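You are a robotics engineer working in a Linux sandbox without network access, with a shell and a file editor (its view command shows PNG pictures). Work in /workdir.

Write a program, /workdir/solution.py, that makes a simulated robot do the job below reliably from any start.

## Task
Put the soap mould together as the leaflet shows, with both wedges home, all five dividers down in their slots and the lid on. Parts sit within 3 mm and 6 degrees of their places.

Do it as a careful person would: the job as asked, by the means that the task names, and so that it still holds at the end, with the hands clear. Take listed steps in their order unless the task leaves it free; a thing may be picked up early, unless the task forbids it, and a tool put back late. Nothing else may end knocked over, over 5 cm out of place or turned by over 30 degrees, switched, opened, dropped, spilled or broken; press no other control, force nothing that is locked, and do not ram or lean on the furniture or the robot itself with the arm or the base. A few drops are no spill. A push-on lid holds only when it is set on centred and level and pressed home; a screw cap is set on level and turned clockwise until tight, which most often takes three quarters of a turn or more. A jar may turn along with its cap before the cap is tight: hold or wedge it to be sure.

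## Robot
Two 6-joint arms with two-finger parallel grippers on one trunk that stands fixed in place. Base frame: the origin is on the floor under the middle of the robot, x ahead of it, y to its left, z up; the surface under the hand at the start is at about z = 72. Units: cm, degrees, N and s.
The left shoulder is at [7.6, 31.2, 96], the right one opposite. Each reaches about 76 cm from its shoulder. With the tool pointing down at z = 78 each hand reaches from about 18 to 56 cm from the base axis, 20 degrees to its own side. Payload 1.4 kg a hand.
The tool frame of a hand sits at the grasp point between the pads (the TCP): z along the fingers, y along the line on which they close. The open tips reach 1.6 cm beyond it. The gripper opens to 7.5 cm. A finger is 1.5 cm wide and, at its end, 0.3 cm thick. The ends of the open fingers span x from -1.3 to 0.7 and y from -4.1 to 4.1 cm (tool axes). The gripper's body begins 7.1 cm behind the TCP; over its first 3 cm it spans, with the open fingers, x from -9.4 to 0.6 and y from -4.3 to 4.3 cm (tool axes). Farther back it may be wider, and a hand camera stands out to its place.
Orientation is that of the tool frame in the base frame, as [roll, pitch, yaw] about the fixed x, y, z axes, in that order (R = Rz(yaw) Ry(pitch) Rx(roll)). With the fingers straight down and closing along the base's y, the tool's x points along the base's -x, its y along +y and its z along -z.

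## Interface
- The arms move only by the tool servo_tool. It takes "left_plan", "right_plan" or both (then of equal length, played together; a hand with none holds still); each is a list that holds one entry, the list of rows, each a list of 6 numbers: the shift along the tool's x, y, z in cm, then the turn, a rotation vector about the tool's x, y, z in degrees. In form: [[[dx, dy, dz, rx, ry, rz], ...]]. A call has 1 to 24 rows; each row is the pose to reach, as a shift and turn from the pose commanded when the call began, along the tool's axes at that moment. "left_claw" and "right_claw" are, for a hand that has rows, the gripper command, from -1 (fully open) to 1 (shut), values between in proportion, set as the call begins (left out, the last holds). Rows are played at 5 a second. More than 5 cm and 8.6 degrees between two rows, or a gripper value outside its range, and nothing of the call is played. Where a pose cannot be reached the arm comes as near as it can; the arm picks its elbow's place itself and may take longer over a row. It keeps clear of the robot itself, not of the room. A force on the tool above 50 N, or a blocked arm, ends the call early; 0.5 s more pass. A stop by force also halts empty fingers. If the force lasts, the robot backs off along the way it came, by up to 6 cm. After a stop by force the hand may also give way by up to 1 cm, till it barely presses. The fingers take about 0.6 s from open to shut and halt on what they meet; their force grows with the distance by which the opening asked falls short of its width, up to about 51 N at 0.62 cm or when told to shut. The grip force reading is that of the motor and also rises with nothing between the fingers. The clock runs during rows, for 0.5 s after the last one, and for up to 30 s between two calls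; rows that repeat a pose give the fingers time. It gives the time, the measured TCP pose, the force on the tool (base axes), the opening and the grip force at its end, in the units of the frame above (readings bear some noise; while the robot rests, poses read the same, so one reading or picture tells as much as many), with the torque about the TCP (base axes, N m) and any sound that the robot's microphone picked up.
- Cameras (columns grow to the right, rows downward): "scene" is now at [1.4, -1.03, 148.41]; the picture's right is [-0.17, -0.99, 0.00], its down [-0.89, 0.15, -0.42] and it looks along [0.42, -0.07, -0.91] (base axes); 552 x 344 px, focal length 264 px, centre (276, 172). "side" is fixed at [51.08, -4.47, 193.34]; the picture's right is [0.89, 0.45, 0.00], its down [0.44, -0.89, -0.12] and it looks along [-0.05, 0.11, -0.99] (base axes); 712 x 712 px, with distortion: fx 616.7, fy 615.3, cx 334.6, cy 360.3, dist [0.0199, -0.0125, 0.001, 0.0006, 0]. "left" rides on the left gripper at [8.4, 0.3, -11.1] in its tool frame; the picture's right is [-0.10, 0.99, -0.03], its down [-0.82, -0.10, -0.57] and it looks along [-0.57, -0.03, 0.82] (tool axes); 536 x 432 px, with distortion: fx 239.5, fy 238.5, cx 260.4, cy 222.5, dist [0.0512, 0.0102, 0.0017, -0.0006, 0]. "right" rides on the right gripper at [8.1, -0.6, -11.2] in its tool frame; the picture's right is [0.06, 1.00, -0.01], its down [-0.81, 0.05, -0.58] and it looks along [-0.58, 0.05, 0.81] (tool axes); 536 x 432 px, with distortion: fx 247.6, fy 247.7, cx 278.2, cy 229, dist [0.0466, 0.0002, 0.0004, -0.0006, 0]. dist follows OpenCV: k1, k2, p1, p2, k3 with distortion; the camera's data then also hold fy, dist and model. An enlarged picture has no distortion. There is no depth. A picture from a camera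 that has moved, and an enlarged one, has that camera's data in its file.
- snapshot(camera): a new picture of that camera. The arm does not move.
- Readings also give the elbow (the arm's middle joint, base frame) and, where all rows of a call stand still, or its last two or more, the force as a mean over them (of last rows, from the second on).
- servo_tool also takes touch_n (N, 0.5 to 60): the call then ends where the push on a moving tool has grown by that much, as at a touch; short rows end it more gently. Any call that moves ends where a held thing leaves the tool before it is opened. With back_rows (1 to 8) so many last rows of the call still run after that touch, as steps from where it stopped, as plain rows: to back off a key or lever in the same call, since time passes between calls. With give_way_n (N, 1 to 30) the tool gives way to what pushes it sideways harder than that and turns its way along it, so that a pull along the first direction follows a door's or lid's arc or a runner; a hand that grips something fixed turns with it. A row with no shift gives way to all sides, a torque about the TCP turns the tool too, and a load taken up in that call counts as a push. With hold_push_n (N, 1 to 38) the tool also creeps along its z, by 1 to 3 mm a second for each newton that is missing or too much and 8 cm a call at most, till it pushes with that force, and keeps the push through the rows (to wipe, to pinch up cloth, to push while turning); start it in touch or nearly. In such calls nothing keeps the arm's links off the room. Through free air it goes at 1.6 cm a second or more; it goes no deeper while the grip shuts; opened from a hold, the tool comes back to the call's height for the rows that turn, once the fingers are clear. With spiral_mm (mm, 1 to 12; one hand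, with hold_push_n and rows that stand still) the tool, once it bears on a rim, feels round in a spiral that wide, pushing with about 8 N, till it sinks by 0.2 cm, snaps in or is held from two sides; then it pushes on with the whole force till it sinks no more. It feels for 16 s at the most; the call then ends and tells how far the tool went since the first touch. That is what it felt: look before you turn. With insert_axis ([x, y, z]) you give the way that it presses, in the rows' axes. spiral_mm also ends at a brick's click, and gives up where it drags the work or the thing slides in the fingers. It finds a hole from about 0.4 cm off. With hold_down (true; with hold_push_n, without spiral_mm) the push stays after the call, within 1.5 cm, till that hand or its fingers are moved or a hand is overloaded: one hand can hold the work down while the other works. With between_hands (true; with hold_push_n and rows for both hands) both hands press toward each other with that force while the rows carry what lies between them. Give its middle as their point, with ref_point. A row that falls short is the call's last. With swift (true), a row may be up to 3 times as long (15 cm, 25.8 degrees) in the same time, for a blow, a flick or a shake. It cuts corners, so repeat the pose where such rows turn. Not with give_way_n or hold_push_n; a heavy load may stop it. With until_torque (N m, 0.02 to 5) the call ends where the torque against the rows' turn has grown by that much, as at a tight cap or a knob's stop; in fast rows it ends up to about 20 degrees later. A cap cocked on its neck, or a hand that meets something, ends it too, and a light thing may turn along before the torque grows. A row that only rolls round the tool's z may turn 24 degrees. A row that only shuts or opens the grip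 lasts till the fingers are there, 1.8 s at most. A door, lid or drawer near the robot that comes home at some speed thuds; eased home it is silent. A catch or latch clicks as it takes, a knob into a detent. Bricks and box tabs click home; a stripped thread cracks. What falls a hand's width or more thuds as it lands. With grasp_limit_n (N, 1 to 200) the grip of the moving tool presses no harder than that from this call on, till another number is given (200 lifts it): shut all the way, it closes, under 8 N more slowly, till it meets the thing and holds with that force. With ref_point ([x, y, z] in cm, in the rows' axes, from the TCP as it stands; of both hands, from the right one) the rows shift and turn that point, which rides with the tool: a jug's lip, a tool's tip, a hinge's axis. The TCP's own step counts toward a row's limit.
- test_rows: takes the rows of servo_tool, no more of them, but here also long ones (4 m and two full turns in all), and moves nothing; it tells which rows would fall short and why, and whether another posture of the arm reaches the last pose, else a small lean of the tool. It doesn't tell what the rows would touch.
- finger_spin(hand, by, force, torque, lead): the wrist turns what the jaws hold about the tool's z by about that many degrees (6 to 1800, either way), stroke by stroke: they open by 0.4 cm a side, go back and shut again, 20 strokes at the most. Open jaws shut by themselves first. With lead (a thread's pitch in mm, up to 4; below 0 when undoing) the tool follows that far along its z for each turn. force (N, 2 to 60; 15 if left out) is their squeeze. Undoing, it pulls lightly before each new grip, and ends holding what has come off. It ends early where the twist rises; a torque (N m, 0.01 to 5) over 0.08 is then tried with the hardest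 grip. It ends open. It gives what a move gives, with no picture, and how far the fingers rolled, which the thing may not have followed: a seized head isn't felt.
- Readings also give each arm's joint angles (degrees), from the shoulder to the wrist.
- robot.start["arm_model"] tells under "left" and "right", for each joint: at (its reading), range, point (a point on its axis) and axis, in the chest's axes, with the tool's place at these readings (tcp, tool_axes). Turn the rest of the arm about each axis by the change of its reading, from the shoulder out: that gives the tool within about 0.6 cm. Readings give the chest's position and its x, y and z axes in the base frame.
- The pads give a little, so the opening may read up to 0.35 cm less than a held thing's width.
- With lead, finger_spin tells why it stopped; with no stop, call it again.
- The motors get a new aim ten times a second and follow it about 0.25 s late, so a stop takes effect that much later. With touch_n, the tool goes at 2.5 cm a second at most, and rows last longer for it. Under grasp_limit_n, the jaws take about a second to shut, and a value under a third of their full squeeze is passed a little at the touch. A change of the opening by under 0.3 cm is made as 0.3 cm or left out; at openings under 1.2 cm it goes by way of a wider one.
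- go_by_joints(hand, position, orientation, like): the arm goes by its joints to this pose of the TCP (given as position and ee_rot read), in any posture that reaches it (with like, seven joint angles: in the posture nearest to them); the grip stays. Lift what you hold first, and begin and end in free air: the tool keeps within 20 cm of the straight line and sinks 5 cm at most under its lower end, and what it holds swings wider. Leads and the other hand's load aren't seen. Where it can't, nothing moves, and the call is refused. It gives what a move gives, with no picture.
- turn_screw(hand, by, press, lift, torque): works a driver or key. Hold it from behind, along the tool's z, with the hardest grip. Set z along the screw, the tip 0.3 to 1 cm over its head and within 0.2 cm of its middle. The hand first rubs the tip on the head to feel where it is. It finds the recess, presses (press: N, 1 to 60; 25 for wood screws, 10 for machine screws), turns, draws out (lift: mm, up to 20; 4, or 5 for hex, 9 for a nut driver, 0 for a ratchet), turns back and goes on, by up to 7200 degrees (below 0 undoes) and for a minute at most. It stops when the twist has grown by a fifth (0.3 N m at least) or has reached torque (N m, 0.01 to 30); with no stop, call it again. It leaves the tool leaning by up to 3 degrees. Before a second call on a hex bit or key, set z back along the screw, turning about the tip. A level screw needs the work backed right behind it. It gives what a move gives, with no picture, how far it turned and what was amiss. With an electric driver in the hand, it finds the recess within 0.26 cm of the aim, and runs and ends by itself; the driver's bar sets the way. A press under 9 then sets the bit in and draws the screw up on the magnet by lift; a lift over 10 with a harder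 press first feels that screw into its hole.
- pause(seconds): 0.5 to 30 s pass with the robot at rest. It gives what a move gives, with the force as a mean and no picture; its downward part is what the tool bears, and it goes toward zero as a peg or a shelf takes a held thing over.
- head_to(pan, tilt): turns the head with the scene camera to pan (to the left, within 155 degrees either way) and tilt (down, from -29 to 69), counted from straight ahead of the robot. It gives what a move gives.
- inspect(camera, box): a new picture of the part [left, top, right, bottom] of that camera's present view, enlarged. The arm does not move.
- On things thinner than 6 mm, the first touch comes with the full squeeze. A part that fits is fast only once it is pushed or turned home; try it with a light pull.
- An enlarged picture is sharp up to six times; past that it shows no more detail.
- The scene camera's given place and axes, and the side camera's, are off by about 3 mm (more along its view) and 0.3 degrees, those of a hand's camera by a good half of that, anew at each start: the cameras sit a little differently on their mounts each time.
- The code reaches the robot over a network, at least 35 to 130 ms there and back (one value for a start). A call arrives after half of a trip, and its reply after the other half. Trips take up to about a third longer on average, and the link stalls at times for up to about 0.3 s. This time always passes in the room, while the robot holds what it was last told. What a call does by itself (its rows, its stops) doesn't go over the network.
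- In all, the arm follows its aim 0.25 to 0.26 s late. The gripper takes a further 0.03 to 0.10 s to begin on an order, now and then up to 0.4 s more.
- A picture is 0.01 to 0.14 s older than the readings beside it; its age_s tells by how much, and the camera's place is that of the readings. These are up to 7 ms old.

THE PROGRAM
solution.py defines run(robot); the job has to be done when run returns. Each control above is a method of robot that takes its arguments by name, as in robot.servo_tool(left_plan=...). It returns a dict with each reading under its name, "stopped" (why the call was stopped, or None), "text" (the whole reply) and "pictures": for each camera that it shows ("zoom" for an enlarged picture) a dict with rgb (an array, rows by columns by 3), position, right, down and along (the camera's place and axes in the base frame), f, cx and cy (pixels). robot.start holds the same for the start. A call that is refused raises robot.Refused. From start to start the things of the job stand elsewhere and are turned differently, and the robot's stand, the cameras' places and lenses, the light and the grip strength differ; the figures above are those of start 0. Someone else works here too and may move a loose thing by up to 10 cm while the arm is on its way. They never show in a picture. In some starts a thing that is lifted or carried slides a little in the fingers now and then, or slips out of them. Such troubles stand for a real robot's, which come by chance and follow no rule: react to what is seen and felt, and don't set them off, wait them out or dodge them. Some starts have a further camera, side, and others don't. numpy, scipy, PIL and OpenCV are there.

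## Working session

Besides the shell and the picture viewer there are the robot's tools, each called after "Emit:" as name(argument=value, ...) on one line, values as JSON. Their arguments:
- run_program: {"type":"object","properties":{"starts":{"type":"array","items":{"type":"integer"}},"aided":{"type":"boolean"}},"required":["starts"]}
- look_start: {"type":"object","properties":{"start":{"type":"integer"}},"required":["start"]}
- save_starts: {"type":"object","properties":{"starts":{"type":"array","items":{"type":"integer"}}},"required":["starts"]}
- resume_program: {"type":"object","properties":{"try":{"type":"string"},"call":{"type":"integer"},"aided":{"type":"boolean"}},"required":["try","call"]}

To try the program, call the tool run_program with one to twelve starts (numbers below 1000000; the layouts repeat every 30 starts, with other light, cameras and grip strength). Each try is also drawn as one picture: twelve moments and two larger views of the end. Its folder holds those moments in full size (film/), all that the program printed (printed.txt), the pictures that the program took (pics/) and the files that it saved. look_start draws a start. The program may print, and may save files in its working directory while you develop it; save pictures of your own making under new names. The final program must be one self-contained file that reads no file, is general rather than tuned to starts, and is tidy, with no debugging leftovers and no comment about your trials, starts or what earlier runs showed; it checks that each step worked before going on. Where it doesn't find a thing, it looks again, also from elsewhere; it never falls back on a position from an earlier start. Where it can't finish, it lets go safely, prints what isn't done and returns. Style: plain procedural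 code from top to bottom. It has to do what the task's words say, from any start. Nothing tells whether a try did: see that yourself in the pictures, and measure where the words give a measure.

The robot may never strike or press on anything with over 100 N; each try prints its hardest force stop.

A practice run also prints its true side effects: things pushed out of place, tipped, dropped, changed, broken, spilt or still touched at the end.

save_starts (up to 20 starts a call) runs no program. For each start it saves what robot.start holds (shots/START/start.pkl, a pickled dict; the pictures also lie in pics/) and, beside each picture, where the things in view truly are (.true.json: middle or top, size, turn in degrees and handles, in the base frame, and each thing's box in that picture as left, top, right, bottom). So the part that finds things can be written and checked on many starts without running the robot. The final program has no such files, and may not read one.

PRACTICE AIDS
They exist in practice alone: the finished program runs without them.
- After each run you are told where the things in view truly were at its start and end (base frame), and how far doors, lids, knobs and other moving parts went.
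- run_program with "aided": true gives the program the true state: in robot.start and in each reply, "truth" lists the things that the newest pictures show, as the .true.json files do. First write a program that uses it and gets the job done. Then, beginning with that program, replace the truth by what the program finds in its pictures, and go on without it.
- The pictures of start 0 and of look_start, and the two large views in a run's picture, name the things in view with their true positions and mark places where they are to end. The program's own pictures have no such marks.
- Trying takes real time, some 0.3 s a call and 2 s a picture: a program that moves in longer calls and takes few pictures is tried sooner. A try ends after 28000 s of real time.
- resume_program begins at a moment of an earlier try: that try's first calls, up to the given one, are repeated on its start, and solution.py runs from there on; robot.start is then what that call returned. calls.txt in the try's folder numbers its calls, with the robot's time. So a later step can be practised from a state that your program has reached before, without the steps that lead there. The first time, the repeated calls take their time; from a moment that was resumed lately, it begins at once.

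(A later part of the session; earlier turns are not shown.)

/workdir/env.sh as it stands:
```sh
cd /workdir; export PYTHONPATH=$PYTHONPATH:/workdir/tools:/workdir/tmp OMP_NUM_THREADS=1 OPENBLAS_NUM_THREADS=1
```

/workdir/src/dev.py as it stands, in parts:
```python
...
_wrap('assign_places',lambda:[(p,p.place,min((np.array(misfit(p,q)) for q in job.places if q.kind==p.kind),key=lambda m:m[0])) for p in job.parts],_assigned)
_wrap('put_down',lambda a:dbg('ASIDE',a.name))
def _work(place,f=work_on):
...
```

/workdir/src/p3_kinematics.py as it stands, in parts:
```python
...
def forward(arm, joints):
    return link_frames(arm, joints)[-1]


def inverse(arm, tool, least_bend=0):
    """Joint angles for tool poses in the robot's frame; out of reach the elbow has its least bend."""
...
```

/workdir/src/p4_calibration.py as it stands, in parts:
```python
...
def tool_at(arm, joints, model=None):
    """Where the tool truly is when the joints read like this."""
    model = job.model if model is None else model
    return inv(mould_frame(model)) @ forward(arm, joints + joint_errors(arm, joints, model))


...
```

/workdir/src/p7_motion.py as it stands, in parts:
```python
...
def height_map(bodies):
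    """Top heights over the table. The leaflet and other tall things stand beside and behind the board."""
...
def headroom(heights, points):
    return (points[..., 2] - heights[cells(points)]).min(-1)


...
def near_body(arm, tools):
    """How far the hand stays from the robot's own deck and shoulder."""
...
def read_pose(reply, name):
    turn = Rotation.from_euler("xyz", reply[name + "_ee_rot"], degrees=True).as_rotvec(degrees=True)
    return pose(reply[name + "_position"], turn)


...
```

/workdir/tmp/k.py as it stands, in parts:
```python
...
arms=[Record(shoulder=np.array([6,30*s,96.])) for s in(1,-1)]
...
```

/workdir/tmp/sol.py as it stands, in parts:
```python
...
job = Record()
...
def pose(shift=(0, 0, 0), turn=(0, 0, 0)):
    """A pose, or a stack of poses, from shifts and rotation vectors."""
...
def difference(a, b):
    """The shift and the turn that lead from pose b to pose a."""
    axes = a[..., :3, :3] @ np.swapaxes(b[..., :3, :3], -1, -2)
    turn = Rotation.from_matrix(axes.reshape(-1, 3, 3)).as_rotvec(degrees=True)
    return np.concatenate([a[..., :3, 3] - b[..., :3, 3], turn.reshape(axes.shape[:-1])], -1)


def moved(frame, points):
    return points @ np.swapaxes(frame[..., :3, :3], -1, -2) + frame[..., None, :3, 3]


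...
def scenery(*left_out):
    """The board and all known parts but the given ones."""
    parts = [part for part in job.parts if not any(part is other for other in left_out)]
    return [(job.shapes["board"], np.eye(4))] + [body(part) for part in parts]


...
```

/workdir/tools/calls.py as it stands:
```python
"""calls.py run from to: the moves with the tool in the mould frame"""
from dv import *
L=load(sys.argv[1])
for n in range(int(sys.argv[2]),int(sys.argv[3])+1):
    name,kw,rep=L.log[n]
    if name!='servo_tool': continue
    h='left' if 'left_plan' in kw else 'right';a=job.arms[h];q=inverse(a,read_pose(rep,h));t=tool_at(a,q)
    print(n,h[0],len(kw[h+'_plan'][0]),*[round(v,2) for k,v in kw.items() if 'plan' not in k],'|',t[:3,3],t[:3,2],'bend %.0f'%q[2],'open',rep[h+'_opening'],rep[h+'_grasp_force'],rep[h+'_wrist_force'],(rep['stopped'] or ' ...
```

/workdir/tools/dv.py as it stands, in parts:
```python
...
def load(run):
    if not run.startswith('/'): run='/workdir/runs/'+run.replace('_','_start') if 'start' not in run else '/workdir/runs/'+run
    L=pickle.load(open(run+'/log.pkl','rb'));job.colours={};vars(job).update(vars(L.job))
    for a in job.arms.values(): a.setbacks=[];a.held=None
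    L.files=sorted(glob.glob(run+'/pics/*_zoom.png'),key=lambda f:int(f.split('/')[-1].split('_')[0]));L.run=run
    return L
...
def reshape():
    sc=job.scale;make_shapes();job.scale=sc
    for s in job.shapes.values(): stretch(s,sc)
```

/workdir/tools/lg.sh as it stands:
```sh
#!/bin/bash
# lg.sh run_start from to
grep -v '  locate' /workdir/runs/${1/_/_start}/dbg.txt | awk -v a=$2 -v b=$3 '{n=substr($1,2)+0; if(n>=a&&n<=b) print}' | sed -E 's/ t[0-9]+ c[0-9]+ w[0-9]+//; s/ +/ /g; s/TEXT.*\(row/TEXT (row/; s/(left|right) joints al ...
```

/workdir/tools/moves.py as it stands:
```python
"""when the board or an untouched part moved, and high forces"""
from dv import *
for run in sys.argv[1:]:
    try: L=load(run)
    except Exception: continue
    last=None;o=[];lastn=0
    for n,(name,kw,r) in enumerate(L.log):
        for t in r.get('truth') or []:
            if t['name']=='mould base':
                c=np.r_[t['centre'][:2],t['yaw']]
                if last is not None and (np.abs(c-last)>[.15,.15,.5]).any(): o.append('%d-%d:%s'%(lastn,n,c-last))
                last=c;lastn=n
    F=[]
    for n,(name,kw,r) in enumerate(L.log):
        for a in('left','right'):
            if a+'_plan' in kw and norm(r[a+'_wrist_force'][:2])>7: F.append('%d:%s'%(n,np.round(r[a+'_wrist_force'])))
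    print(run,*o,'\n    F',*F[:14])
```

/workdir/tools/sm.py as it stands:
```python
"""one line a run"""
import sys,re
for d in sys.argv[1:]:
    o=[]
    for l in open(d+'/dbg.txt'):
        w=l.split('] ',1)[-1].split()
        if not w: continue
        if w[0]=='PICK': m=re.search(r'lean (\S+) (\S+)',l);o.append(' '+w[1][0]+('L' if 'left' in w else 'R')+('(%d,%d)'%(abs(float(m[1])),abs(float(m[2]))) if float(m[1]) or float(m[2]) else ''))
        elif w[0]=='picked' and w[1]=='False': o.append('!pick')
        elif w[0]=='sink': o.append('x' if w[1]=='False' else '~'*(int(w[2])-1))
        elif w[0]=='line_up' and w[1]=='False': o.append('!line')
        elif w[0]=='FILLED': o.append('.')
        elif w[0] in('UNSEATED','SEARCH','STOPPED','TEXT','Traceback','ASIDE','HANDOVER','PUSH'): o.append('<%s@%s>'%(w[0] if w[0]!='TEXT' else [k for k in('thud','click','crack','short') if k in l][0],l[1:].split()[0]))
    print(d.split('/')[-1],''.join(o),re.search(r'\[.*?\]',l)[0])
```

View /workdir/tmp/a.png

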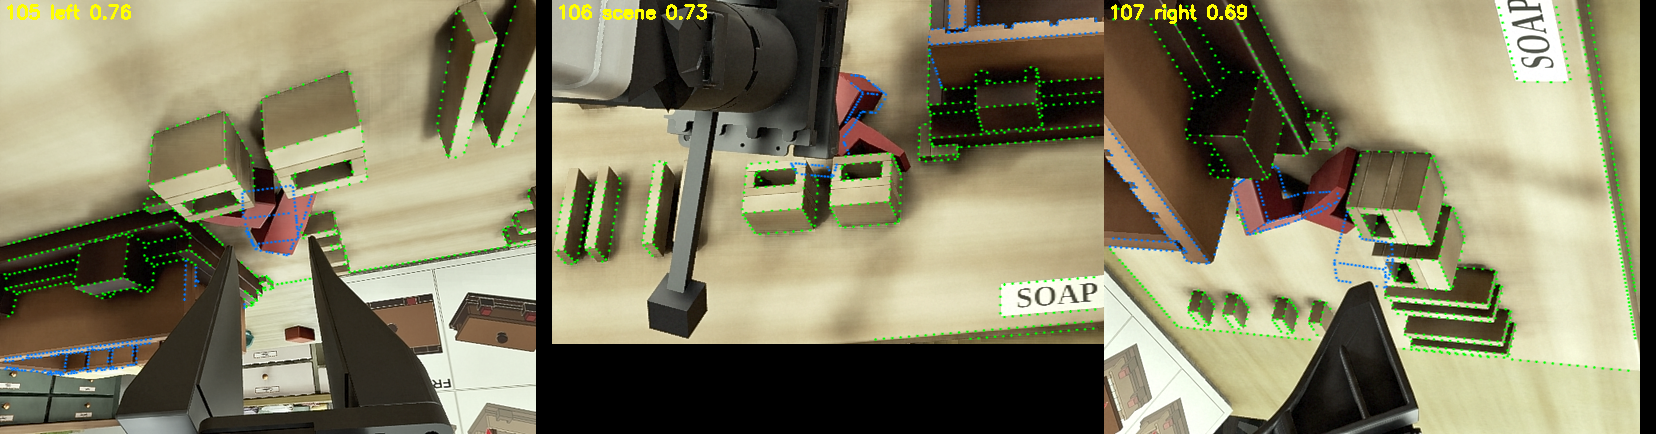

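Emit:
run_program(starts=[108,92,26,57,28,29], aided=true)

```text
start 108: the program ran to its end; ended at 878 s after 753 calls; force stops 0; side effects: none; picture: runs/022_start108/film.png
truly, at the start (base frame, cm): slotted side middle [69.9, 20.6, 72.3], turned 80.0 degrees; slotted side middle [64.0, 21.6, 72.3], turned 80.0 degrees; end board middle [54.9, 29.7, 71.7], turned 80.0 degrees; end board middle [54.0, 24.4, 71.7], turned 80.0 degrees; divider middle [42.9, -22.0, 71.7], turned 74.0 degrees; divider middle [43.8, -24.7, 71.7], turned 80.0 degrees; divider middle [42.7, -26.9, 71.7], turned 81.0 degrees; divider middle [42.4, -32.9, 71.7], turned 80.0 degrees; divider middle [41.6, -37.0, 71.7], turned 80.0 degrees; wedge middle [57.3, 11.6, 69.8], turned 28.0 degrees; wedge middle [50.7, 3.6, 69.8], turned 136.0 degrees; mould lid middle [60.4, -34.5, 71.1], turned -1.0 degrees; mould board middle [54.9, -4.4, 70.1], turned -100.0 degrees; mould base middle [60.8, -5.4, 71.4], turned -100.0 degrees
truly, at the end (base frame, cm): slotted side middle [56.2, -4.7, 73.8], turned 80.0 degrees; slotted side middle [65.4, -6.3, 73.8], turned -100.0 degrees; end board middle [62.4, 3.4, 74.4], turned 80.0 degrees; end board middle [59.3, -14.4, 74.4], turned -100.0 degrees; divider middle [61.8, 0.2, 74.4], turned 80.0 degrees; divider middle [59.8, -11.1, 74.4], turned 80.0 degrees; divider middle [61.3, -2.6, 74.4], turned 80.0 degrees; divider middle [60.8, -5.5, 74.4], turned 80.0 degrees; divider middle [60.3, -8.3, 74.4], turned 80.0 degrees; wedge middle [53.1, -10.6, 72.9], turned -100.0 degrees; wedge middle [55.3, 2.0, 72.9], turned -100.0 degrees; mould lid middle [60.9, -5.4, 78.2], turned 80.0 degrees
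truly, parts that move: brown carton left bottom flap turns from 90 (shut) to 0 (open) degrees: 0 at the start, 0 to 0 on the way, 0 at the end; brown carton back bottom flap turns from 90 (shut) to 0 (open) degrees: 0 at the start, 0 to 0 on the way, 0 at the end; brown carton front bottom flap turns from 90 (shut) to 0 (open) degrees: 0 at the start, 0 to 0 on the way, 0 at the end

start 92: the program ran to its end; ended at 827 s after 669 calls; force stops 0; side effects: none; picture: runs/022_start92/film.png
truly, at the start (base frame, cm): slotted side middle [55.6, 41.9, 74.6], turned 104.0 degrees; slotted side middle [49.8, 40.5, 74.6], turned 104.0 degrees; end board middle [38.1, 44.4, 74.0], turned 104.0 degrees; end board middle [39.4, 39.1, 74.0], turned 104.0 degrees; divider middle [46.5, -5.5, 74.0], turned 106.0 degrees; divider middle [49.8, -10.2, 74.0], turned 104.0 degrees; divider middle [50.7, -14.3, 74.0], turned 104.0 degrees; divider middle [53.0, -16.7, 74.0], turned 105.0 degrees; divider middle [52.1, -21.0, 74.0], turned 111.0 degrees; wedge middle [40.7, 32.2, 73.7], turned -76.0 degrees; wedge middle [47.6, 16.2, 72.5], turned 156.0 degrees; mould lid middle [67.5, -4.1, 73.4], turned 16.0 degrees; toothpaste tube middle [57.0, -40.5, 77.6], turned -116.0 degrees; roll-on deodorant middle [71.2, -39.2, 75.5], turned -15.0 degrees; mould board middle [51.8, 12.9, 72.3], turned -76.0 degrees; mould base middle [57.6, 14.3, 73.7], turned -76.0 degrees
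truly, at the end (base frame, cm): slotted side middle [53.0, 13.3, 76.2], turned 103.0 degrees; slotted side middle [62.1, 15.5, 76.2], turned -76.0 degrees; end board middle [59.7, 5.6, 76.7], turned 104.0 degrees; end board middle [55.5, 23.3, 76.7], turned 104.0 degrees; divider middle [56.3, 20.0, 76.7], turned 104.0 degrees; divider middle [57.0, 17.2, 76.7], turned 104.0 degrees; divider middle [57.6, 14.5, 76.7], turned 103.0 degrees; divider middle [58.3, 11.7, 76.7], turned 104.0 degrees; divider middle [59.0, 8.9, 76.7], turned 104.0 degrees; wedge middle [49.5, 19.0, 75.3], turned -76.0 degrees; wedge middle [52.5, 6.6, 75.3], turned -76.0 degrees; mould lid middle [57.6, 14.4, 80.7], turned -77.0 degrees; toothpaste tube middle [57.0, -40.5, 77.6], turned -116.0 degrees; mould board middle [51.8, 12.9, 72.3], turned -76.0 degrees; mould base middle [57.6, 14.4, 73.7], turned -76.0 degrees

start 26: the program ran to its end; ended at 791 s after 654 calls; force stops 0; side effects: none; picture: runs/022_start26/film.png
truly, at the start (base frame, cm): slotted side middle [49.0, 39.9, 70.7], turned 103.0 degrees; slotted side middle [43.5, 38.7, 70.7], turned 103.0 degrees; end board middle [32.6, 39.5, 70.2], turned 103.0 degrees; end board middle [33.7, 37.3, 70.2], turned 103.0 degrees; divider middle [42.3, -5.3, 70.2], turned 103.0 degrees; divider middle [44.0, -6.9, 70.2], turned 97.0 degrees; divider middle [42.4, -12.3, 70.2], turned 106.0 degrees; divider middle [44.0, -15.0, 70.2], turned 93.0 degrees; divider middle [45.8, -20.6, 70.2], turned 103.0 degrees; wedge middle [37.8, 19.4, 68.6], turned 109.0 degrees; wedge middle [41.6, 29.3, 68.6], turned 173.0 degrees; mould lid middle [62.8, -15.1, 69.6], turned -22.0 degrees; cotton bud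 box middle [57.4, -41.3, 71.2], turned 109.0 degrees; mould board middle [45.3, 12.7, 68.5], turned -77.0 degrees; mould base middle [50.7, 13.9, 69.9], turned -77.0 degrees
truly, at the end (base frame, cm): slotted side middle [46.4, 13.0, 72.3], turned 103.0 degrees; slotted side middle [55.0, 15.0, 72.3], turned -77.0 degrees; end board middle [48.8, 22.3, 72.9], turned 103.0 degrees; end board middle [52.7, 5.6, 72.9], turned 103.0 degrees; divider middle [50.1, 16.6, 72.9], turned 103.0 degrees; divider middle [49.5, 19.2, 72.9], turned 103.0 degrees; divider middle [51.4, 11.3, 72.9], turned 103.0 degrees; divider middle [50.7, 14.0, 72.9], turned 103.0 degrees; divider middle [52.0, 8.8, 72.9], turned 103.0 degrees; wedge middle [45.9, 6.6, 71.4], turned -77.0 degrees; wedge middle [43.1, 18.4, 71.4], turned -77.0 degrees; mould lid middle [50.8, 14.0, 76.8], turned -77.0 degrees; cotton bud box middle [57.4, -41.3, 71.2], turned 109.0 degrees; mould base middle [50.7, 14.0, 69.9], turned -77.0 degrees; mould board middle [45.3, 12.7, 68.5], turned -77.0 degrees; mould leaflet middle [63.7, 54.8, 79.6], turned -77.0 degrees

start 57: the program ran to its end; ended at 1016 s after 815 calls; force stops 0; side effects: none; picture: runs/022_start57/film.png
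truly, at the start (base frame, cm): slotted side middle [67.8, 23.7, 79.2], turned 90.0 degrees; slotted side middle [62.2, 23.7, 79.2], turned 90.0 degrees; end board middle [52.5, 29.8, 78.6], turned 90.0 degrees; end board middle [52.4, 24.7, 78.6], turned 90.0 degrees; divider middle [49.5, -16.1, 78.6], turned 76.0 degrees; divider middle [51.6, -21.3, 78.6], turned 89.0 degrees; divider middle [51.2, -25.1, 78.6], turned 89.0 degrees; divider middle [51.9, -28.1, 78.6], turned 88.0 degrees; divider middle [50.7, -34.3, 78.6], turned 90.0 degrees; wedge middle [56.5, 19.3, 77.2], turned 136.0 degrees; wedge middle [51.8, 1.3, 77.2], turned -84.0 degrees; mould lid middle [69.3, -31.3, 78.1], turned 167.0 degrees; toothpaste tube middle [50.2, -55.4, 82.4], turned -72.0 degrees; shampoo flask middle [63.8, -56.0, 80.6], turned -116.0 degrees
truly, at the end (base frame, cm): slotted side middle [59.2, -1.8, 80.7], turned 89.0 degrees; slotted side middle [68.0, -2.0, 80.7], turned -90.0 degrees; end board middle [63.7, 6.6, 81.3], turned 89.0 degrees; end board middle [63.6, -10.4, 81.3], turned -91.0 degrees; divider middle [63.7, 3.5, 81.3], turned 89.0 degrees; divider middle [63.7, 0.8, 81.3], turned 89.0 degrees; divider middle [63.6, -4.6, 81.3], turned 89.0 degrees; divider middle [63.7, -1.9, 81.3], turned 89.0 degrees; divider middle [63.6, -7.3, 81.3], turned 89.0 degrees; wedge middle [57.2, -7.9, 79.9], turned -90.0 degrees; wedge middle [57.3, 4.3, 79.9], turned -90.0 degrees; mould lid middle [63.7, -2.0, 85.2], turned 89.0 degrees; toothpaste tube middle [50.2, -55.4, 82.4], turned -72.0 degrees; shampoo flask middle [63.8, -56.0, 80.6], turned -116.0 degrees

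start 28: the program ran to its end; ended at 860 s after 698 calls; force stops 0; side effects: pump blue was pushed out of place; loaf lid is still touched; mould board was pushed out of place; picture: runs/022_start28/film.png
truly, at the start (base frame, cm): slotted side middle [47.9, 26.8, 72.6], turned 103.0 degrees; slotted side middle [42.3, 25.5, 72.6], turned 103.0 degrees; end board middle [31.0, 29.3, 72.0], turned 103.0 degrees; end board middle [32.2, 24.1, 72.0], turned 103.0 degrees; divider middle [40.9, -17.9, 72.0], turned 104.0 degrees; divider middle [42.1, -23.6, 72.0], turned 103.0 degrees; divider middle [42.0, -29.3, 72.0], turned 90.0 degrees; divider middle [43.9, -31.5, 72.0], turned 103.0 degrees; divider middle [44.5, -37.8, 72.0], turned 114.0 degrees; wedge middle [39.6, 18.5, 70.6], turned -89.0 degrees; wedge middle [34.8, 7.2, 70.6], turned -9.0 degrees; mould lid middle [65.2, -30.5, 71.3], turned 121.0 degrees; body wash flask middle [40.6, 50.8, 73.4], turned 171.0 degrees; mould board middle [44.2, -1.2, 70.4], turned -77.0 degrees; mould base middle [49.8, 0.1, 71.7], turned -77.0 degrees; mould leaflet middle [64.4, 43.2, 81.5], turned -78.0 degrees
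truly, at the end (base frame, cm): slotted side middle [48.1, 18.4, 74.1], turned -72.0 degrees; slotted side middle [39.5, 15.5, 74.1], turned 108.0 degrees; end board middle [46.6, 8.6, 74.7], turned -71.0 degrees; end board middle [41.0, 25.3, 74.7], turned 109.0 degrees; divider middle [42.9, 19.6, 74.7], turned 109.0 degrees; divider middle [43.8, 16.9, 74.7], turned 109.0 degrees; divider middle [44.7, 14.3, 74.7], turned 109.0 degrees; divider middle [45.5, 11.7, 74.7], turned 109.0 degrees; divider middle [42.0, 22.2, 74.7], turned 109.0 degrees; wedge middle [39.6, 9.0, 73.3], turned -72.0 degrees; wedge middle [35.7, 20.8, 73.3], turned -72.0 degrees; mould lid middle [55.6, -29.2, 77.3], turned 83.0 degrees; mould base middle [43.8, 16.9, 71.7], turned -72.0 degrees; mould board middle [38.4, 15.0, 70.4], turned -72.0 degrees; body wash flask middle [37.3, 58.8, 73.4], turned -162.0 degrees; mould leaflet middle [64.4, 43.2, 81.5], turned -78.0 degrees
truly, parts that move: brown carton back wall turns from 90 (shut) to 0 (open) degrees: 178 at the start, 178 to 178 on the way, 178 at the end; brown carton back bottom flap turns from 90 (shut) to 0 (open) degrees: 0 at the start, 0 to 0 on the way, 0 at the end
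arded(work_on, place):
           ~~~~~~~^^^^^^^^^^^^^^^^
  File "solution.py", line 1946, in guarded
    step(*arguments)
    ~~~~^^^^^^^^^^^^
  File "solution.py", line 2045, in _work
    try: f(place)
         ~^^^^^^^
  File "solution.py", line 1931, in work_on
    place.part, calm = part, carry(move, place)
                             ~~~~~^^^^^^^^^^^^^
  File "solution.py", line 1866, in carry
    put_down()
    ~~~~~~~~^^
  File "solution.py", line 2018, in g
    s=before(*a,**k) if before else None
      ~~~~~~^^^^^^^^
TypeError: <lambda>() missing 1 required positional argument: 'a'

start 29: the program ran to its end; ended at 838 s after 706 calls; force stops 0; side effects: none; picture: runs/022_start29/film.png
truly, at the start (base frame, cm): slotted side middle [62.9, 22.8, 73.0], turned 85.0 degrees; slotted side middle [57.1, 23.3, 73.0], turned 85.0 degrees; end board middle [47.4, 30.6, 72.4], turned 85.0 degrees; end board middle [46.9, 25.2, 72.4], turned 85.0 degrees; divider middle [41.9, -18.4, 72.4], turned 77.0 degrees; divider middle [40.6, -25.5, 72.4], turned 75.0 degrees; divider middle [40.7, -28.1, 72.4], turned 85.0 degrees; divider middle [39.8, -30.8, 72.4], turned 93.0 degrees; divider middle [39.9, -36.3, 72.4], turned 85.0 degrees; wedge middle [50.2, 20.1, 70.9], turned 105.0 degrees; wedge middle [42.3, -4.3, 70.9], turned 12.0 degrees; mould lid middle [53.7, -34.2, 71.8], turned 89.0 degrees; mould board middle [50.3, -3.1, 70.7], turned -95.0 degrees; mould base middle [56.1, -3.6, 72.1], turned -95.0 degrees
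truly, at the end (base frame, cm): slotted side middle [51.6, -3.2, 74.5], turned 85.0 degrees; slotted side middle [60.7, -4.0, 74.5], turned -95.0 degrees; end board middle [55.4, -12.5, 75.1], turned 84.0 degrees; end board middle [56.9, 5.3, 75.1], turned 85.0 degrees; divider middle [56.5, -0.8, 75.1], turned 85.0 degrees; divider middle [56.7, 2.0, 75.1], turned 84.0 degrees; divider middle [56.2, -3.6, 75.1], turned 84.0 degrees; divider middle [55.7, -9.2, 75.1], turned 84.0 degrees; divider middle [55.9, -6.4, 75.1], turned 84.0 degrees; wedge middle [50.1, 3.3, 73.6], turned -95.0 degrees; wedge middle [48.9, -9.3, 73.6], turned -95.0 degrees; mould lid middle [56.3, -3.6, 79.1], turned 85.0 degrees; roll-on deodorant middle [38.7, 52.9, 73.9], turned -44.0 degrees; shampoo flask middle [44.6, -62.3, 74.5], turned 90.0 degrees
```

```bash
. /workdir/env.sh; python tools/sm.py runs/022_*; for r in 108 92 26 57 28 29; do python tools/moves.py 022_$r | tail -12; done
```

```text
022_start108  sL(18,36)<STOPPED@51>. sL(30,0) sR. eL. eL eR. wL wL~~ wL. wL wL wL wL. dR. dR. dR. dR. dR. lR. [753 p329 t878 c110 w1333]
022_start26  sL. sL. eL. eL~. wL wL wL. wL wL wL. dL. dL. dR. dR. dR~.<PUSH@597> lR. [654 p303 t790 c105 w1198]
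022_start28  sL(0,6)~. sL~~~. eL. eL eR. wL wR. wL!line!pick wL wL wL. dR. dR. dR. dR. dR~. lR!line!line!line!line!line!line!line!line<Traceback@698><Traceback@698> [698 p336 t858 c159 w1501]
022_start29  sL(0,30)~. sL(12,0). eLxxx~. eL. wL wL wL. wR wL wL~. dR. dR. dR. dR. dR~. lR. [706 p329 t837 c108 w1332]
022_start57  sL(24,42)~~~. sL(30,0)<STOPPED@99> sR~~~. eL. eL eR. wL wR. wL wL wL. dL~~. dR~~. dR~. dR. dRx.<PUSH@712> lR lR. [815 p367 t1015 c120 w1597]
022_start92  sL(0,6)~~. sLx. eL. eL. wL. wL wL wL. dL. dL. dR~. dR. dR.<PUSH@567> lR lR. [669 p316 t826 c109 w1286]
022_108 
    F 55:[ 6. -4. -1.] 85:[-8.  4.  2.] 87:[ 7. -2. -0.]
022_92 
    F
022_26 
    F
022_57 
    F 85:[-7.  0. -1.] 174:[7. 1. 0.] 220:[-7.  3. -1.] 510:[ 7. -4. -1.]
022_28 618-619:[-5.5 14.   4. ] 633-634:[-0.5  2.8  1. ] 
    F 624:[ 1. -8. -2.] 625:[ -2. -10.  -2.] 629:[ 1. -8.  3.] 630:[ 1. -9.  6.] 639:[ 0. -7. -1.] 640:[ 2. -9.  4.] 649:[ 1. -7.  0.] 650:[  0. -10.   5.] 655:[ 2. -7. -2.] 659:[ 0. -7. -0.] 660:[-0. -9.  5.] 664:[ 1. -8. -3.]
022_29 
    F 73:[ 6. -4. -1.] 207:[ 7. -4. -1.]
```

```bash
. /workdir/env.sh; sed -i "s/_wrap('put_down',lambda a:dbg('ASIDE',a.name))/_wrap('put_down',lambda:dbg('ASIDE'))/" src/dev.py; tools/lg.sh 022_28 600 640; python tools/calls.py 022_28 604 626; grep -n "locate" runs/022_start28/dbg.txt | awk '{n=substr($1,index($1,"[")+1)+0; if(n>=600&&n<=630) print}' | cut -c1-150
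```

```text
[602 p281] track divider True .99 [ .05 .02 -.04 -.09 -.06 -.15] [278, 279, 280, 281]
[602 p281] FILLED divider [.05 .04 .13]
[602 p281] state s5/4 s9/4 e1/1 e1/1 w9/0 w8/1 d3/2 d5/0 d6/1 d2/2 d5/4
[602 p281] PICK lid right [33.38 7.72 -.14] w 2.69 slack 1.4 cost 2.54 lean .0 .0 to [. .01 7.17]
[607 p284] track lid True .82 [-.02 -.01 . -.14 -.05 -.05] [282, 283, 284]
[609 p285] line_up True 4 [-.12 -.01 -.04 -.15 -.25 -.13]
[618 p288] track lid True .88 [-.05 .01 .04 -1.27 .15 .07] [287, 288]
[618 p288] picked True 2.76
[618 p288] INSERT right .0 [. .01 7.17]
[623 p291] track lid False .88 [ . . . . -. .] []
[623 p291] line_up False 3 [-5.14 .11 .01 .64 7.74 -5.01]
[623 p291] insert False 2.76 hold [ .04 -.06 -.06 -.19 -1.27 .05]
[628 p294] track lid False .88 [ . . . . . -.] []
[628 p294] INSERT right .0 [. .01 7.17]
[633 p297] track lid False .88 [-. . . . -. .] []
[633 p297] line_up False 3 [-3.99 1.25 .34 2.71 7.37 -2.64]
[633 p297] insert False 2.77 hold [ .04 -.06 -.06 -.19 -1.27 .05]
[638 p300] track lid False .88 [ . . . . . -.] []
[638 p300] INSERT right .0 [. .01 7.17]
604 r 4 | [33.82  7.49  7.2 ] [-0.05  0.55 -0.83] bend 36 open 4.09 0.1 [-0.6, -0.5, 0.5] 
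608 r 5 | [33.32  7.51  6.37] [-0.05  0.54 -0.84] bend 35 open 4.09 0.1 [3.3, -0.5, -0.2] 
610 r 5 | [33.3   7.48  3.61] [-0.05  0.53 -0.84] bend 35 open 4.09 0.0 [-1.0, -0.2, -0.2] 
611 r 3 | [33.3   7.47  2.99] [-0.05  0.53 -0.84] bend 36 open 4.09 0.1 [-0.6, 0.6, 0.5] 
612 r 2 10 1.0 | [33.3   7.5   2.75] [-0.05  0.54 -0.84] bend 36 open 2.82 12.7 [-0.2, -0.3, 0.0] 
613 r 2 200 1.0 | [33.3   7.5   2.75] [-0.05  0.54 -0.84] bend 36 open 2.76 56.3 [-0.7, 0.0, -0.8] 
614 r 5 | [33.01  6.48  4.77] [-0.06  0.5  -0.86] bend 36 open 2.76 56.1 [0.8, 0.3, -2.2] 
615 r 4 | [32.94  6.54  6.74] [-0.06  0.5  -0.86] bend 35 open 2.76 56.1 [-2.9, -0.8, -2.4] 
619 r 15 | [ 4.5  -0.16 13.32] [ 0.32  0.54 -0.78] bend 61 open 2.76 56.2 [4.7, -4.4, 0.1] 
620 r 4 | [ 4.46 -0.54 12.59] [ 0.31  0.54 -0.78] bend 63 open 2.76 55.7 [3.7, -4.5, -0.3] 
624 r 5 | [ 3.51 -1.64 13.36] [ 0.28  0.5  -0.82] bend 61 open 2.77 56.1 [1.3, -7.8, -1.9] 
625 r 4 | [ 2.83 -1.83 15.69] [ 0.27  0.5  -0.82] bend 58 open 2.77 56.7 [-2.3, -9.8, -2.4] 
546:[600 p279 t731 c102 w1130]   locate scene 279 True 0.89 900 [-0.02 -0.03  0.06  0.04  0.13  0.13]
547:[601 p280 t731 c102 w1131]   locate left 280 True 0.81 900 [-0.08 -0.01  0.03 -0.05  0.01  0.01]
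548:[602 p281 t731 c102 w1132]   locate right 281 True 0.78 900 [ 0.12 -0.74  0.66 -0.41  0.2   0.35]
553:[605 p282 t738 c103 w1138]   locate right 282 True 0.85 192 [ 0.31  0.01  0.3   0.42 -0.04 -0.02]
554:[606 p283 t738 c103 w1138]   locate scene 283 True 0.89 358 [ 0.    0.02  0.03 -0.06 -0.1   0.02]
555:[607 p284 t738 c103 w1139]   locate left 284 True 0.72 823 [ 0.03 -0.03 -0.    0.02  0.02 -0.04]
557:[609 p285 t740 c103 w1141]   locate right 285 True 0.85 193 [ 0.02 -0.02 -0.1  -0.05 -0.03 -0.07]
559:[616 p286 t750 c103 w1155]   locate right 286 False 0.9 20 [ 0. -0.  0. -0. -0.  0.]
560:[616 p286 t750 c104 w1155]   locate right 286 False 0.9 20 [ 0. -0.  0. -0. -0.  0.]
561:[617 p287 t750 c104 w1156]   locate scene 287 True 0.93 164 [ 0.02 -0.08  0.12  0.16 -0.08 -0.17]
562:[618 p288 t750 c104 w1156]   locate left 288 True 0.75 551 [-0.02  0.02  0.02  0.05 -0.01  0.03]
566:[621 p289 t756 c104 w1172]   locate right 289 False 0.22 164 [ 0. -0.  0. -0.  0. -0.]
567:[621 p289 t756 c105 w1172]   locate right 289 False 0.23 204 [ 0. -0.  0. -0.  0. -0.]
568:[622 p290 t756 c105 w1175]   locate scene 290 False 0.27 693 [ 0. -0. -0. -0.  0. -0.]
569:[622 p290 t756 c106 w1176]   locate scene 290 False 0.33 580 [ 0. -0. -0. -0.  0. -0.]
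570:[623 p291 t756 c106 w1179]   locate left 291 False 0.24 712 [-0.  0.  0. -0.  0.  0.]
571:[623 p291 t756 c107 w1180]   locate left 291 False 0.37 701 [-0.  0.  0. -0.  0.  0.]
575:[626 p292 t762 c108 w1194]   locate right 292 False 0.13 373 [ 0.  0.  0.  0. -0. -0.]
576:[626 p292 t762 c108 w1195]   locate right 292 False 0.28 410 [ 0.  0.  0.  0. -0. -0.]
577:[627 p293 t762 c109 w1198]   locate scene 293 False 0.25 753 [ 0. -0. -0. -0.  0. -0.]
578:[627 p293 t762 c110 w1199]   locate scene 293 False 0.29 697 [ 0. -0. -0. -0.  0. -0.]
579:[628 p294 t762 c110 w1204]   locate left 294 False 0.27 735 [-0.  0.  0. -0.  0.  0.]
580:[628 p294 t762 c111 w1205]   locate left 294 False 0.28 816 [-0.  0.  0. -0.  0.  0.]
```

View /workdir/runs/022_start28/film.png

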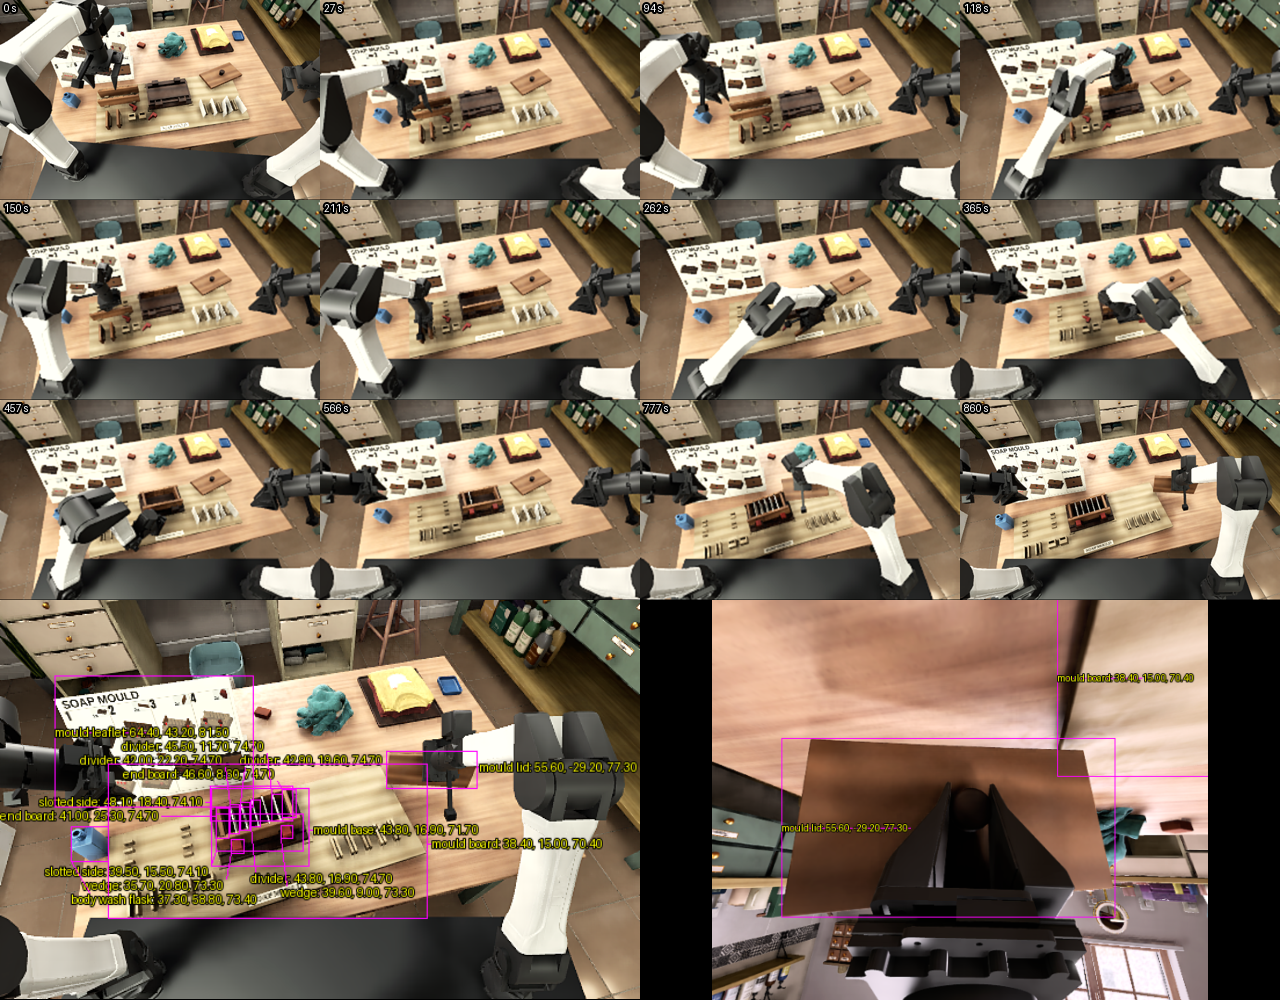

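```bash
. /workdir/env.sh; cat tools/dv.py | head -40; cat > tmp/j.py <<'E'
from dv import *
L=load('022_28');reshape()
v=[v for v in L.views if v.npic==288][0]
job.parts=[Record(kind=k,pose=p,place=None,misses=0,touched=False) for k,p in v.parts]
lid=[p for p in job.parts if p.kind=='lid'][0]
arm=job.arms['right']
j=inverse(arm,read_pose(L.log[615][2],'right'));t0=tool_at(arm,j)
hold=inv(t0)@lid.pose
rows=np.array(L.log[619][1]['right_plan'][0])
H=height_map(scenery(lid));H2=ndimage.maximum_filter(H,17)
print(lid.pose[:3,3],difference(lid.pose,np.eye(4)))
for r in rows:
    jj=inverse(arm,forward(arm,j)@pose(r[:3],r[3:]));t=tool_at(arm,jj)
    P=moved(t@hold,job.shapes['lid'].rim)
    print(jj,difference(t@hold,np.eye(4)),'gap %.1f %.1f body %.1f'%(headroom(H,P),headroom(H2,P),near_body(arm,t)),P.max(0),P.min(0))
E
python tmp/j.py
```

```text
"""offline helpers: load a run's log and views"""
import glob,pickle,sys,time
from sol import *
import sol
sol._D.out=sys.stdout
def load(run):
    if not run.startswith('/'): run='/workdir/runs/'+run.replace('_','_start') if 'start' not in run else '/workdir/runs/'+run
    L=pickle.load(open(run+'/log.pkl','rb'));job.colours={};vars(job).update(vars(L.job))
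    for a in job.arms.values(): a.setbacks=[];a.held=None
    L.files=sorted(glob.glob(run+'/pics/*_zoom.png'),key=lambda f:int(f.split('/')[-1].split('_')[0]));L.run=run
    return L
def view(L,n):
    v=[v for v in L.views if v.npic==n][0];v.rgb=cv2.imread(L.files[n-1-len(L.views)])[...,::-1].copy()
    v.image=np.log(cv2.GaussianBlur(v.rgb.astype(np.float32),(0,0),.8)+20);v.tints={};return v
def overlay(v,parts=None,z=2,robot=False):
    im=cv2.resize((255*(v.rgb/255.)**.8).astype(np.uint8),None,fx=z,fy=z,interpolation=cv2.INTER_CUBIC)
    parts=getattr(v,'parts',[]) if parts is None else parts
    B=[(job.shapes['board'],np.eye(4))]+[(job.shapes[k],p) for k,p in parts]
    for i,b in enumerate(B):
        for p in project(v,outline(v,[b],B,9999)[0]): cv2.circle(im,tuple(np.rint(((p+.5)*z-.5)*16).astype(int).tolist()),10,(0,255,0) if i==0 else(0,120,255),-1,cv2.LINE_AA,4)
    if robot:
        for s,f in v.robot:
            P=project(v,moved(v.pose@f,s.rim))
            for p in P[in_frame(v,P)]: cv2.circle(im,tuple(np.rint(((p+.5)*z-.5)*16).astype(int).tolist()),10,(255,0,255),-1,cv2.LINE_AA,4)
    cv2.putText(im,'%d %s %.2f'%(v.npic,v.camera,getattr(v,'share',0)),(4,18),0,.6,(255,255,0),2)
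    return im
def sheet(ims,cols,out='/workdir/tmp/a.png'):
    H=max(i.shape[0] for i in ims);W=max(i.shape[1] for i in ims);M=np.zeros((-(-len(ims)//cols)*H,cols*W,3),np.uint8)
    for k,i in enumerate(ims): M[k//cols*H:k//cols*H+i.shape[0],k%cols*W:k%cols*W+i.shape[1]]=i
    cv2.imwrite(out,M[...,::-1])
if __name__=='__main__':
    L=load(sys.argv[1]);z=float(sys.argv[2]);ns=sys.argv[3:]
    sheet([overlay(view(L,int(n.strip('r'))),z=z) if n[-1]!='r' else cv2.resize(view(L,int(n[:-1])).rgb,None,fx=z,fy=z) for n in ns],min(len(ns),int(3.1/z)))
KN={'slotted side':'side','end board':'end board','divider':'divider','wedge':'wedge','mould lid':'lid'}
def truth(L,tr=None):
    """true parts as (kind, centre in mould frame, yaw, tilt)"""
    al=[t for _,_,r in L.log for t in r.get('truth') or []];b=[t for t in al if t['name']=='mould base'][0]
    yaw=b['yaw'];k=b['size'][0]/23.2;c=np.r_[b['centre'][:2],b['foot_top_z'][0]]
    d=np.mean([t['centre'] for t in L.log[0][2]['truth'] if t['name']=='slotted side'],0)-c;y2=np.degrees(np.arctan2(d[1],d[0])-np.arctan2(1.45,-26.6))
    if abs(y2-yaw)<.7: yaw=y2
[33.16  6.73  3.75] [  33.16    6.73    3.75   -4.27   -8.07 -162.03]
[ -1.66  68.89  34.99  36.33  11.37 -16.99] [  32.16    6.89    3.87   -4.82   -8.08 -162.22] gap 3.7 -26.9 body 32.3 [44.7  15.89  8.  ] [19.68 -1.97  2.55]
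[  0.25  68.24  35.78  36.05  10.84 -14.55] [  30.16    7.18    4.11   -5.92   -8.1  -162.59] gap 3.8 3.1 body 32.1 [42.69 16.11  8.24] [17.71 -1.61  2.66]
[  3.11  67.25  36.96  35.64  10.05 -10.89] [  27.15    7.5     4.47   -7.56   -8.12 -163.14] gap 3.4 3.3 body 31.6 [39.66 16.32  8.61] [14.74 -1.17  2.83]
[ 5.98 66.26 38.13 35.24  9.26 -7.22] [  24.13    7.68    4.84   -9.22   -8.14 -163.68] gap 3.6 3.2 body 31.0 [36.62 16.39  8.99] [11.77 -0.88  3.  ]
[ 9.09 65.02 39.74 34.89  7.62 -3.58] [  21.16    7.55    5.18   -9.9    -8.7  -164.46] gap -1.3 -1.5 body 30.1 [33.6  16.11  9.34] [ 8.84 -0.86  3.22]
[12.64 63.29 42.19 34.65  4.36  0.01] [  18.29    6.93    5.49   -8.59  -10.08 -165.7 ] gap -1.3 -1.4 body 28.7 [30.68 15.29  9.64] [ 6.01 -1.27  3.58]
[16.25 61.53 44.67 34.42  1.06  3.65] [  15.47    6.15    5.82   -7.07  -11.08 -166.97] gap -1.3 -1.4 body 27.2 [27.79 14.31  9.98] [ 3.25 -1.83  4.04]
[19.91 59.74 47.17 34.2  -2.3   7.35] [  12.71    5.22    6.19   -5.38  -11.69 -168.26] gap -1.2 -1.4 body 25.5 [24.95 13.18 10.34] [ 0.54 -2.55  4.58]
[23.64 57.92 49.71 34.   -5.72 11.1 ] [  10.02    4.14    6.6    -3.54  -11.85 -169.55] gap -1.1 -1.4 body 23.7 [22.16 11.9  10.74] [-2.09 -3.43  5.22]
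[27.43 56.06 52.27 33.8  -9.21 14.92] [   7.4     2.91    7.04   -1.59  -11.53 -170.84] gap -1.1 -1.4 body 21.7 [19.43 10.47 11.18] [-4.63 -4.47  5.95]
[ 31.29  54.16  54.88  33.61 -12.77  18.81] [   4.86    1.54    7.52    0.41  -10.67 -172.1 ] gap -1.0 -1.1 body 19.5 [16.79  8.9  11.65] [-7.08 -5.66  6.76]
[ 35.13  51.74  57.99  33.03 -16.54  23.92] [   2.43    0.13    8.27    1.48   -8.43 -174.5 ] gap -0.4 -0.4 body 17.3 [14.17  7.07 12.38] [-9.34 -6.68  7.57]
[ 37.54  49.24  60.94  31.93 -19.38  29.46] [   0.87   -0.68    9.2     0.22   -4.95 -178.16] gap 0.9 0.9 body 15.8 [12.31  5.56 13.27] [-10.57  -6.85   8.85]
[ 38.77  47.97  62.43  31.37 -20.81  32.27] [   0.11   -1.11    9.67   -0.57   -3.02 -179.96] gap 1.5 1.5 body 15.1 [11.38  4.78 13.72] [-11.16  -6.95   9.4 ]
[ 38.77  47.97  62.43  31.37 -20.81  32.27] [   0.11   -1.11    9.67   -0.57   -3.02 -179.96] gap 1.5 1.5 body 15.1 [11.38  4.78 13.72] [-11.16  -6.95   9.4 ]
```

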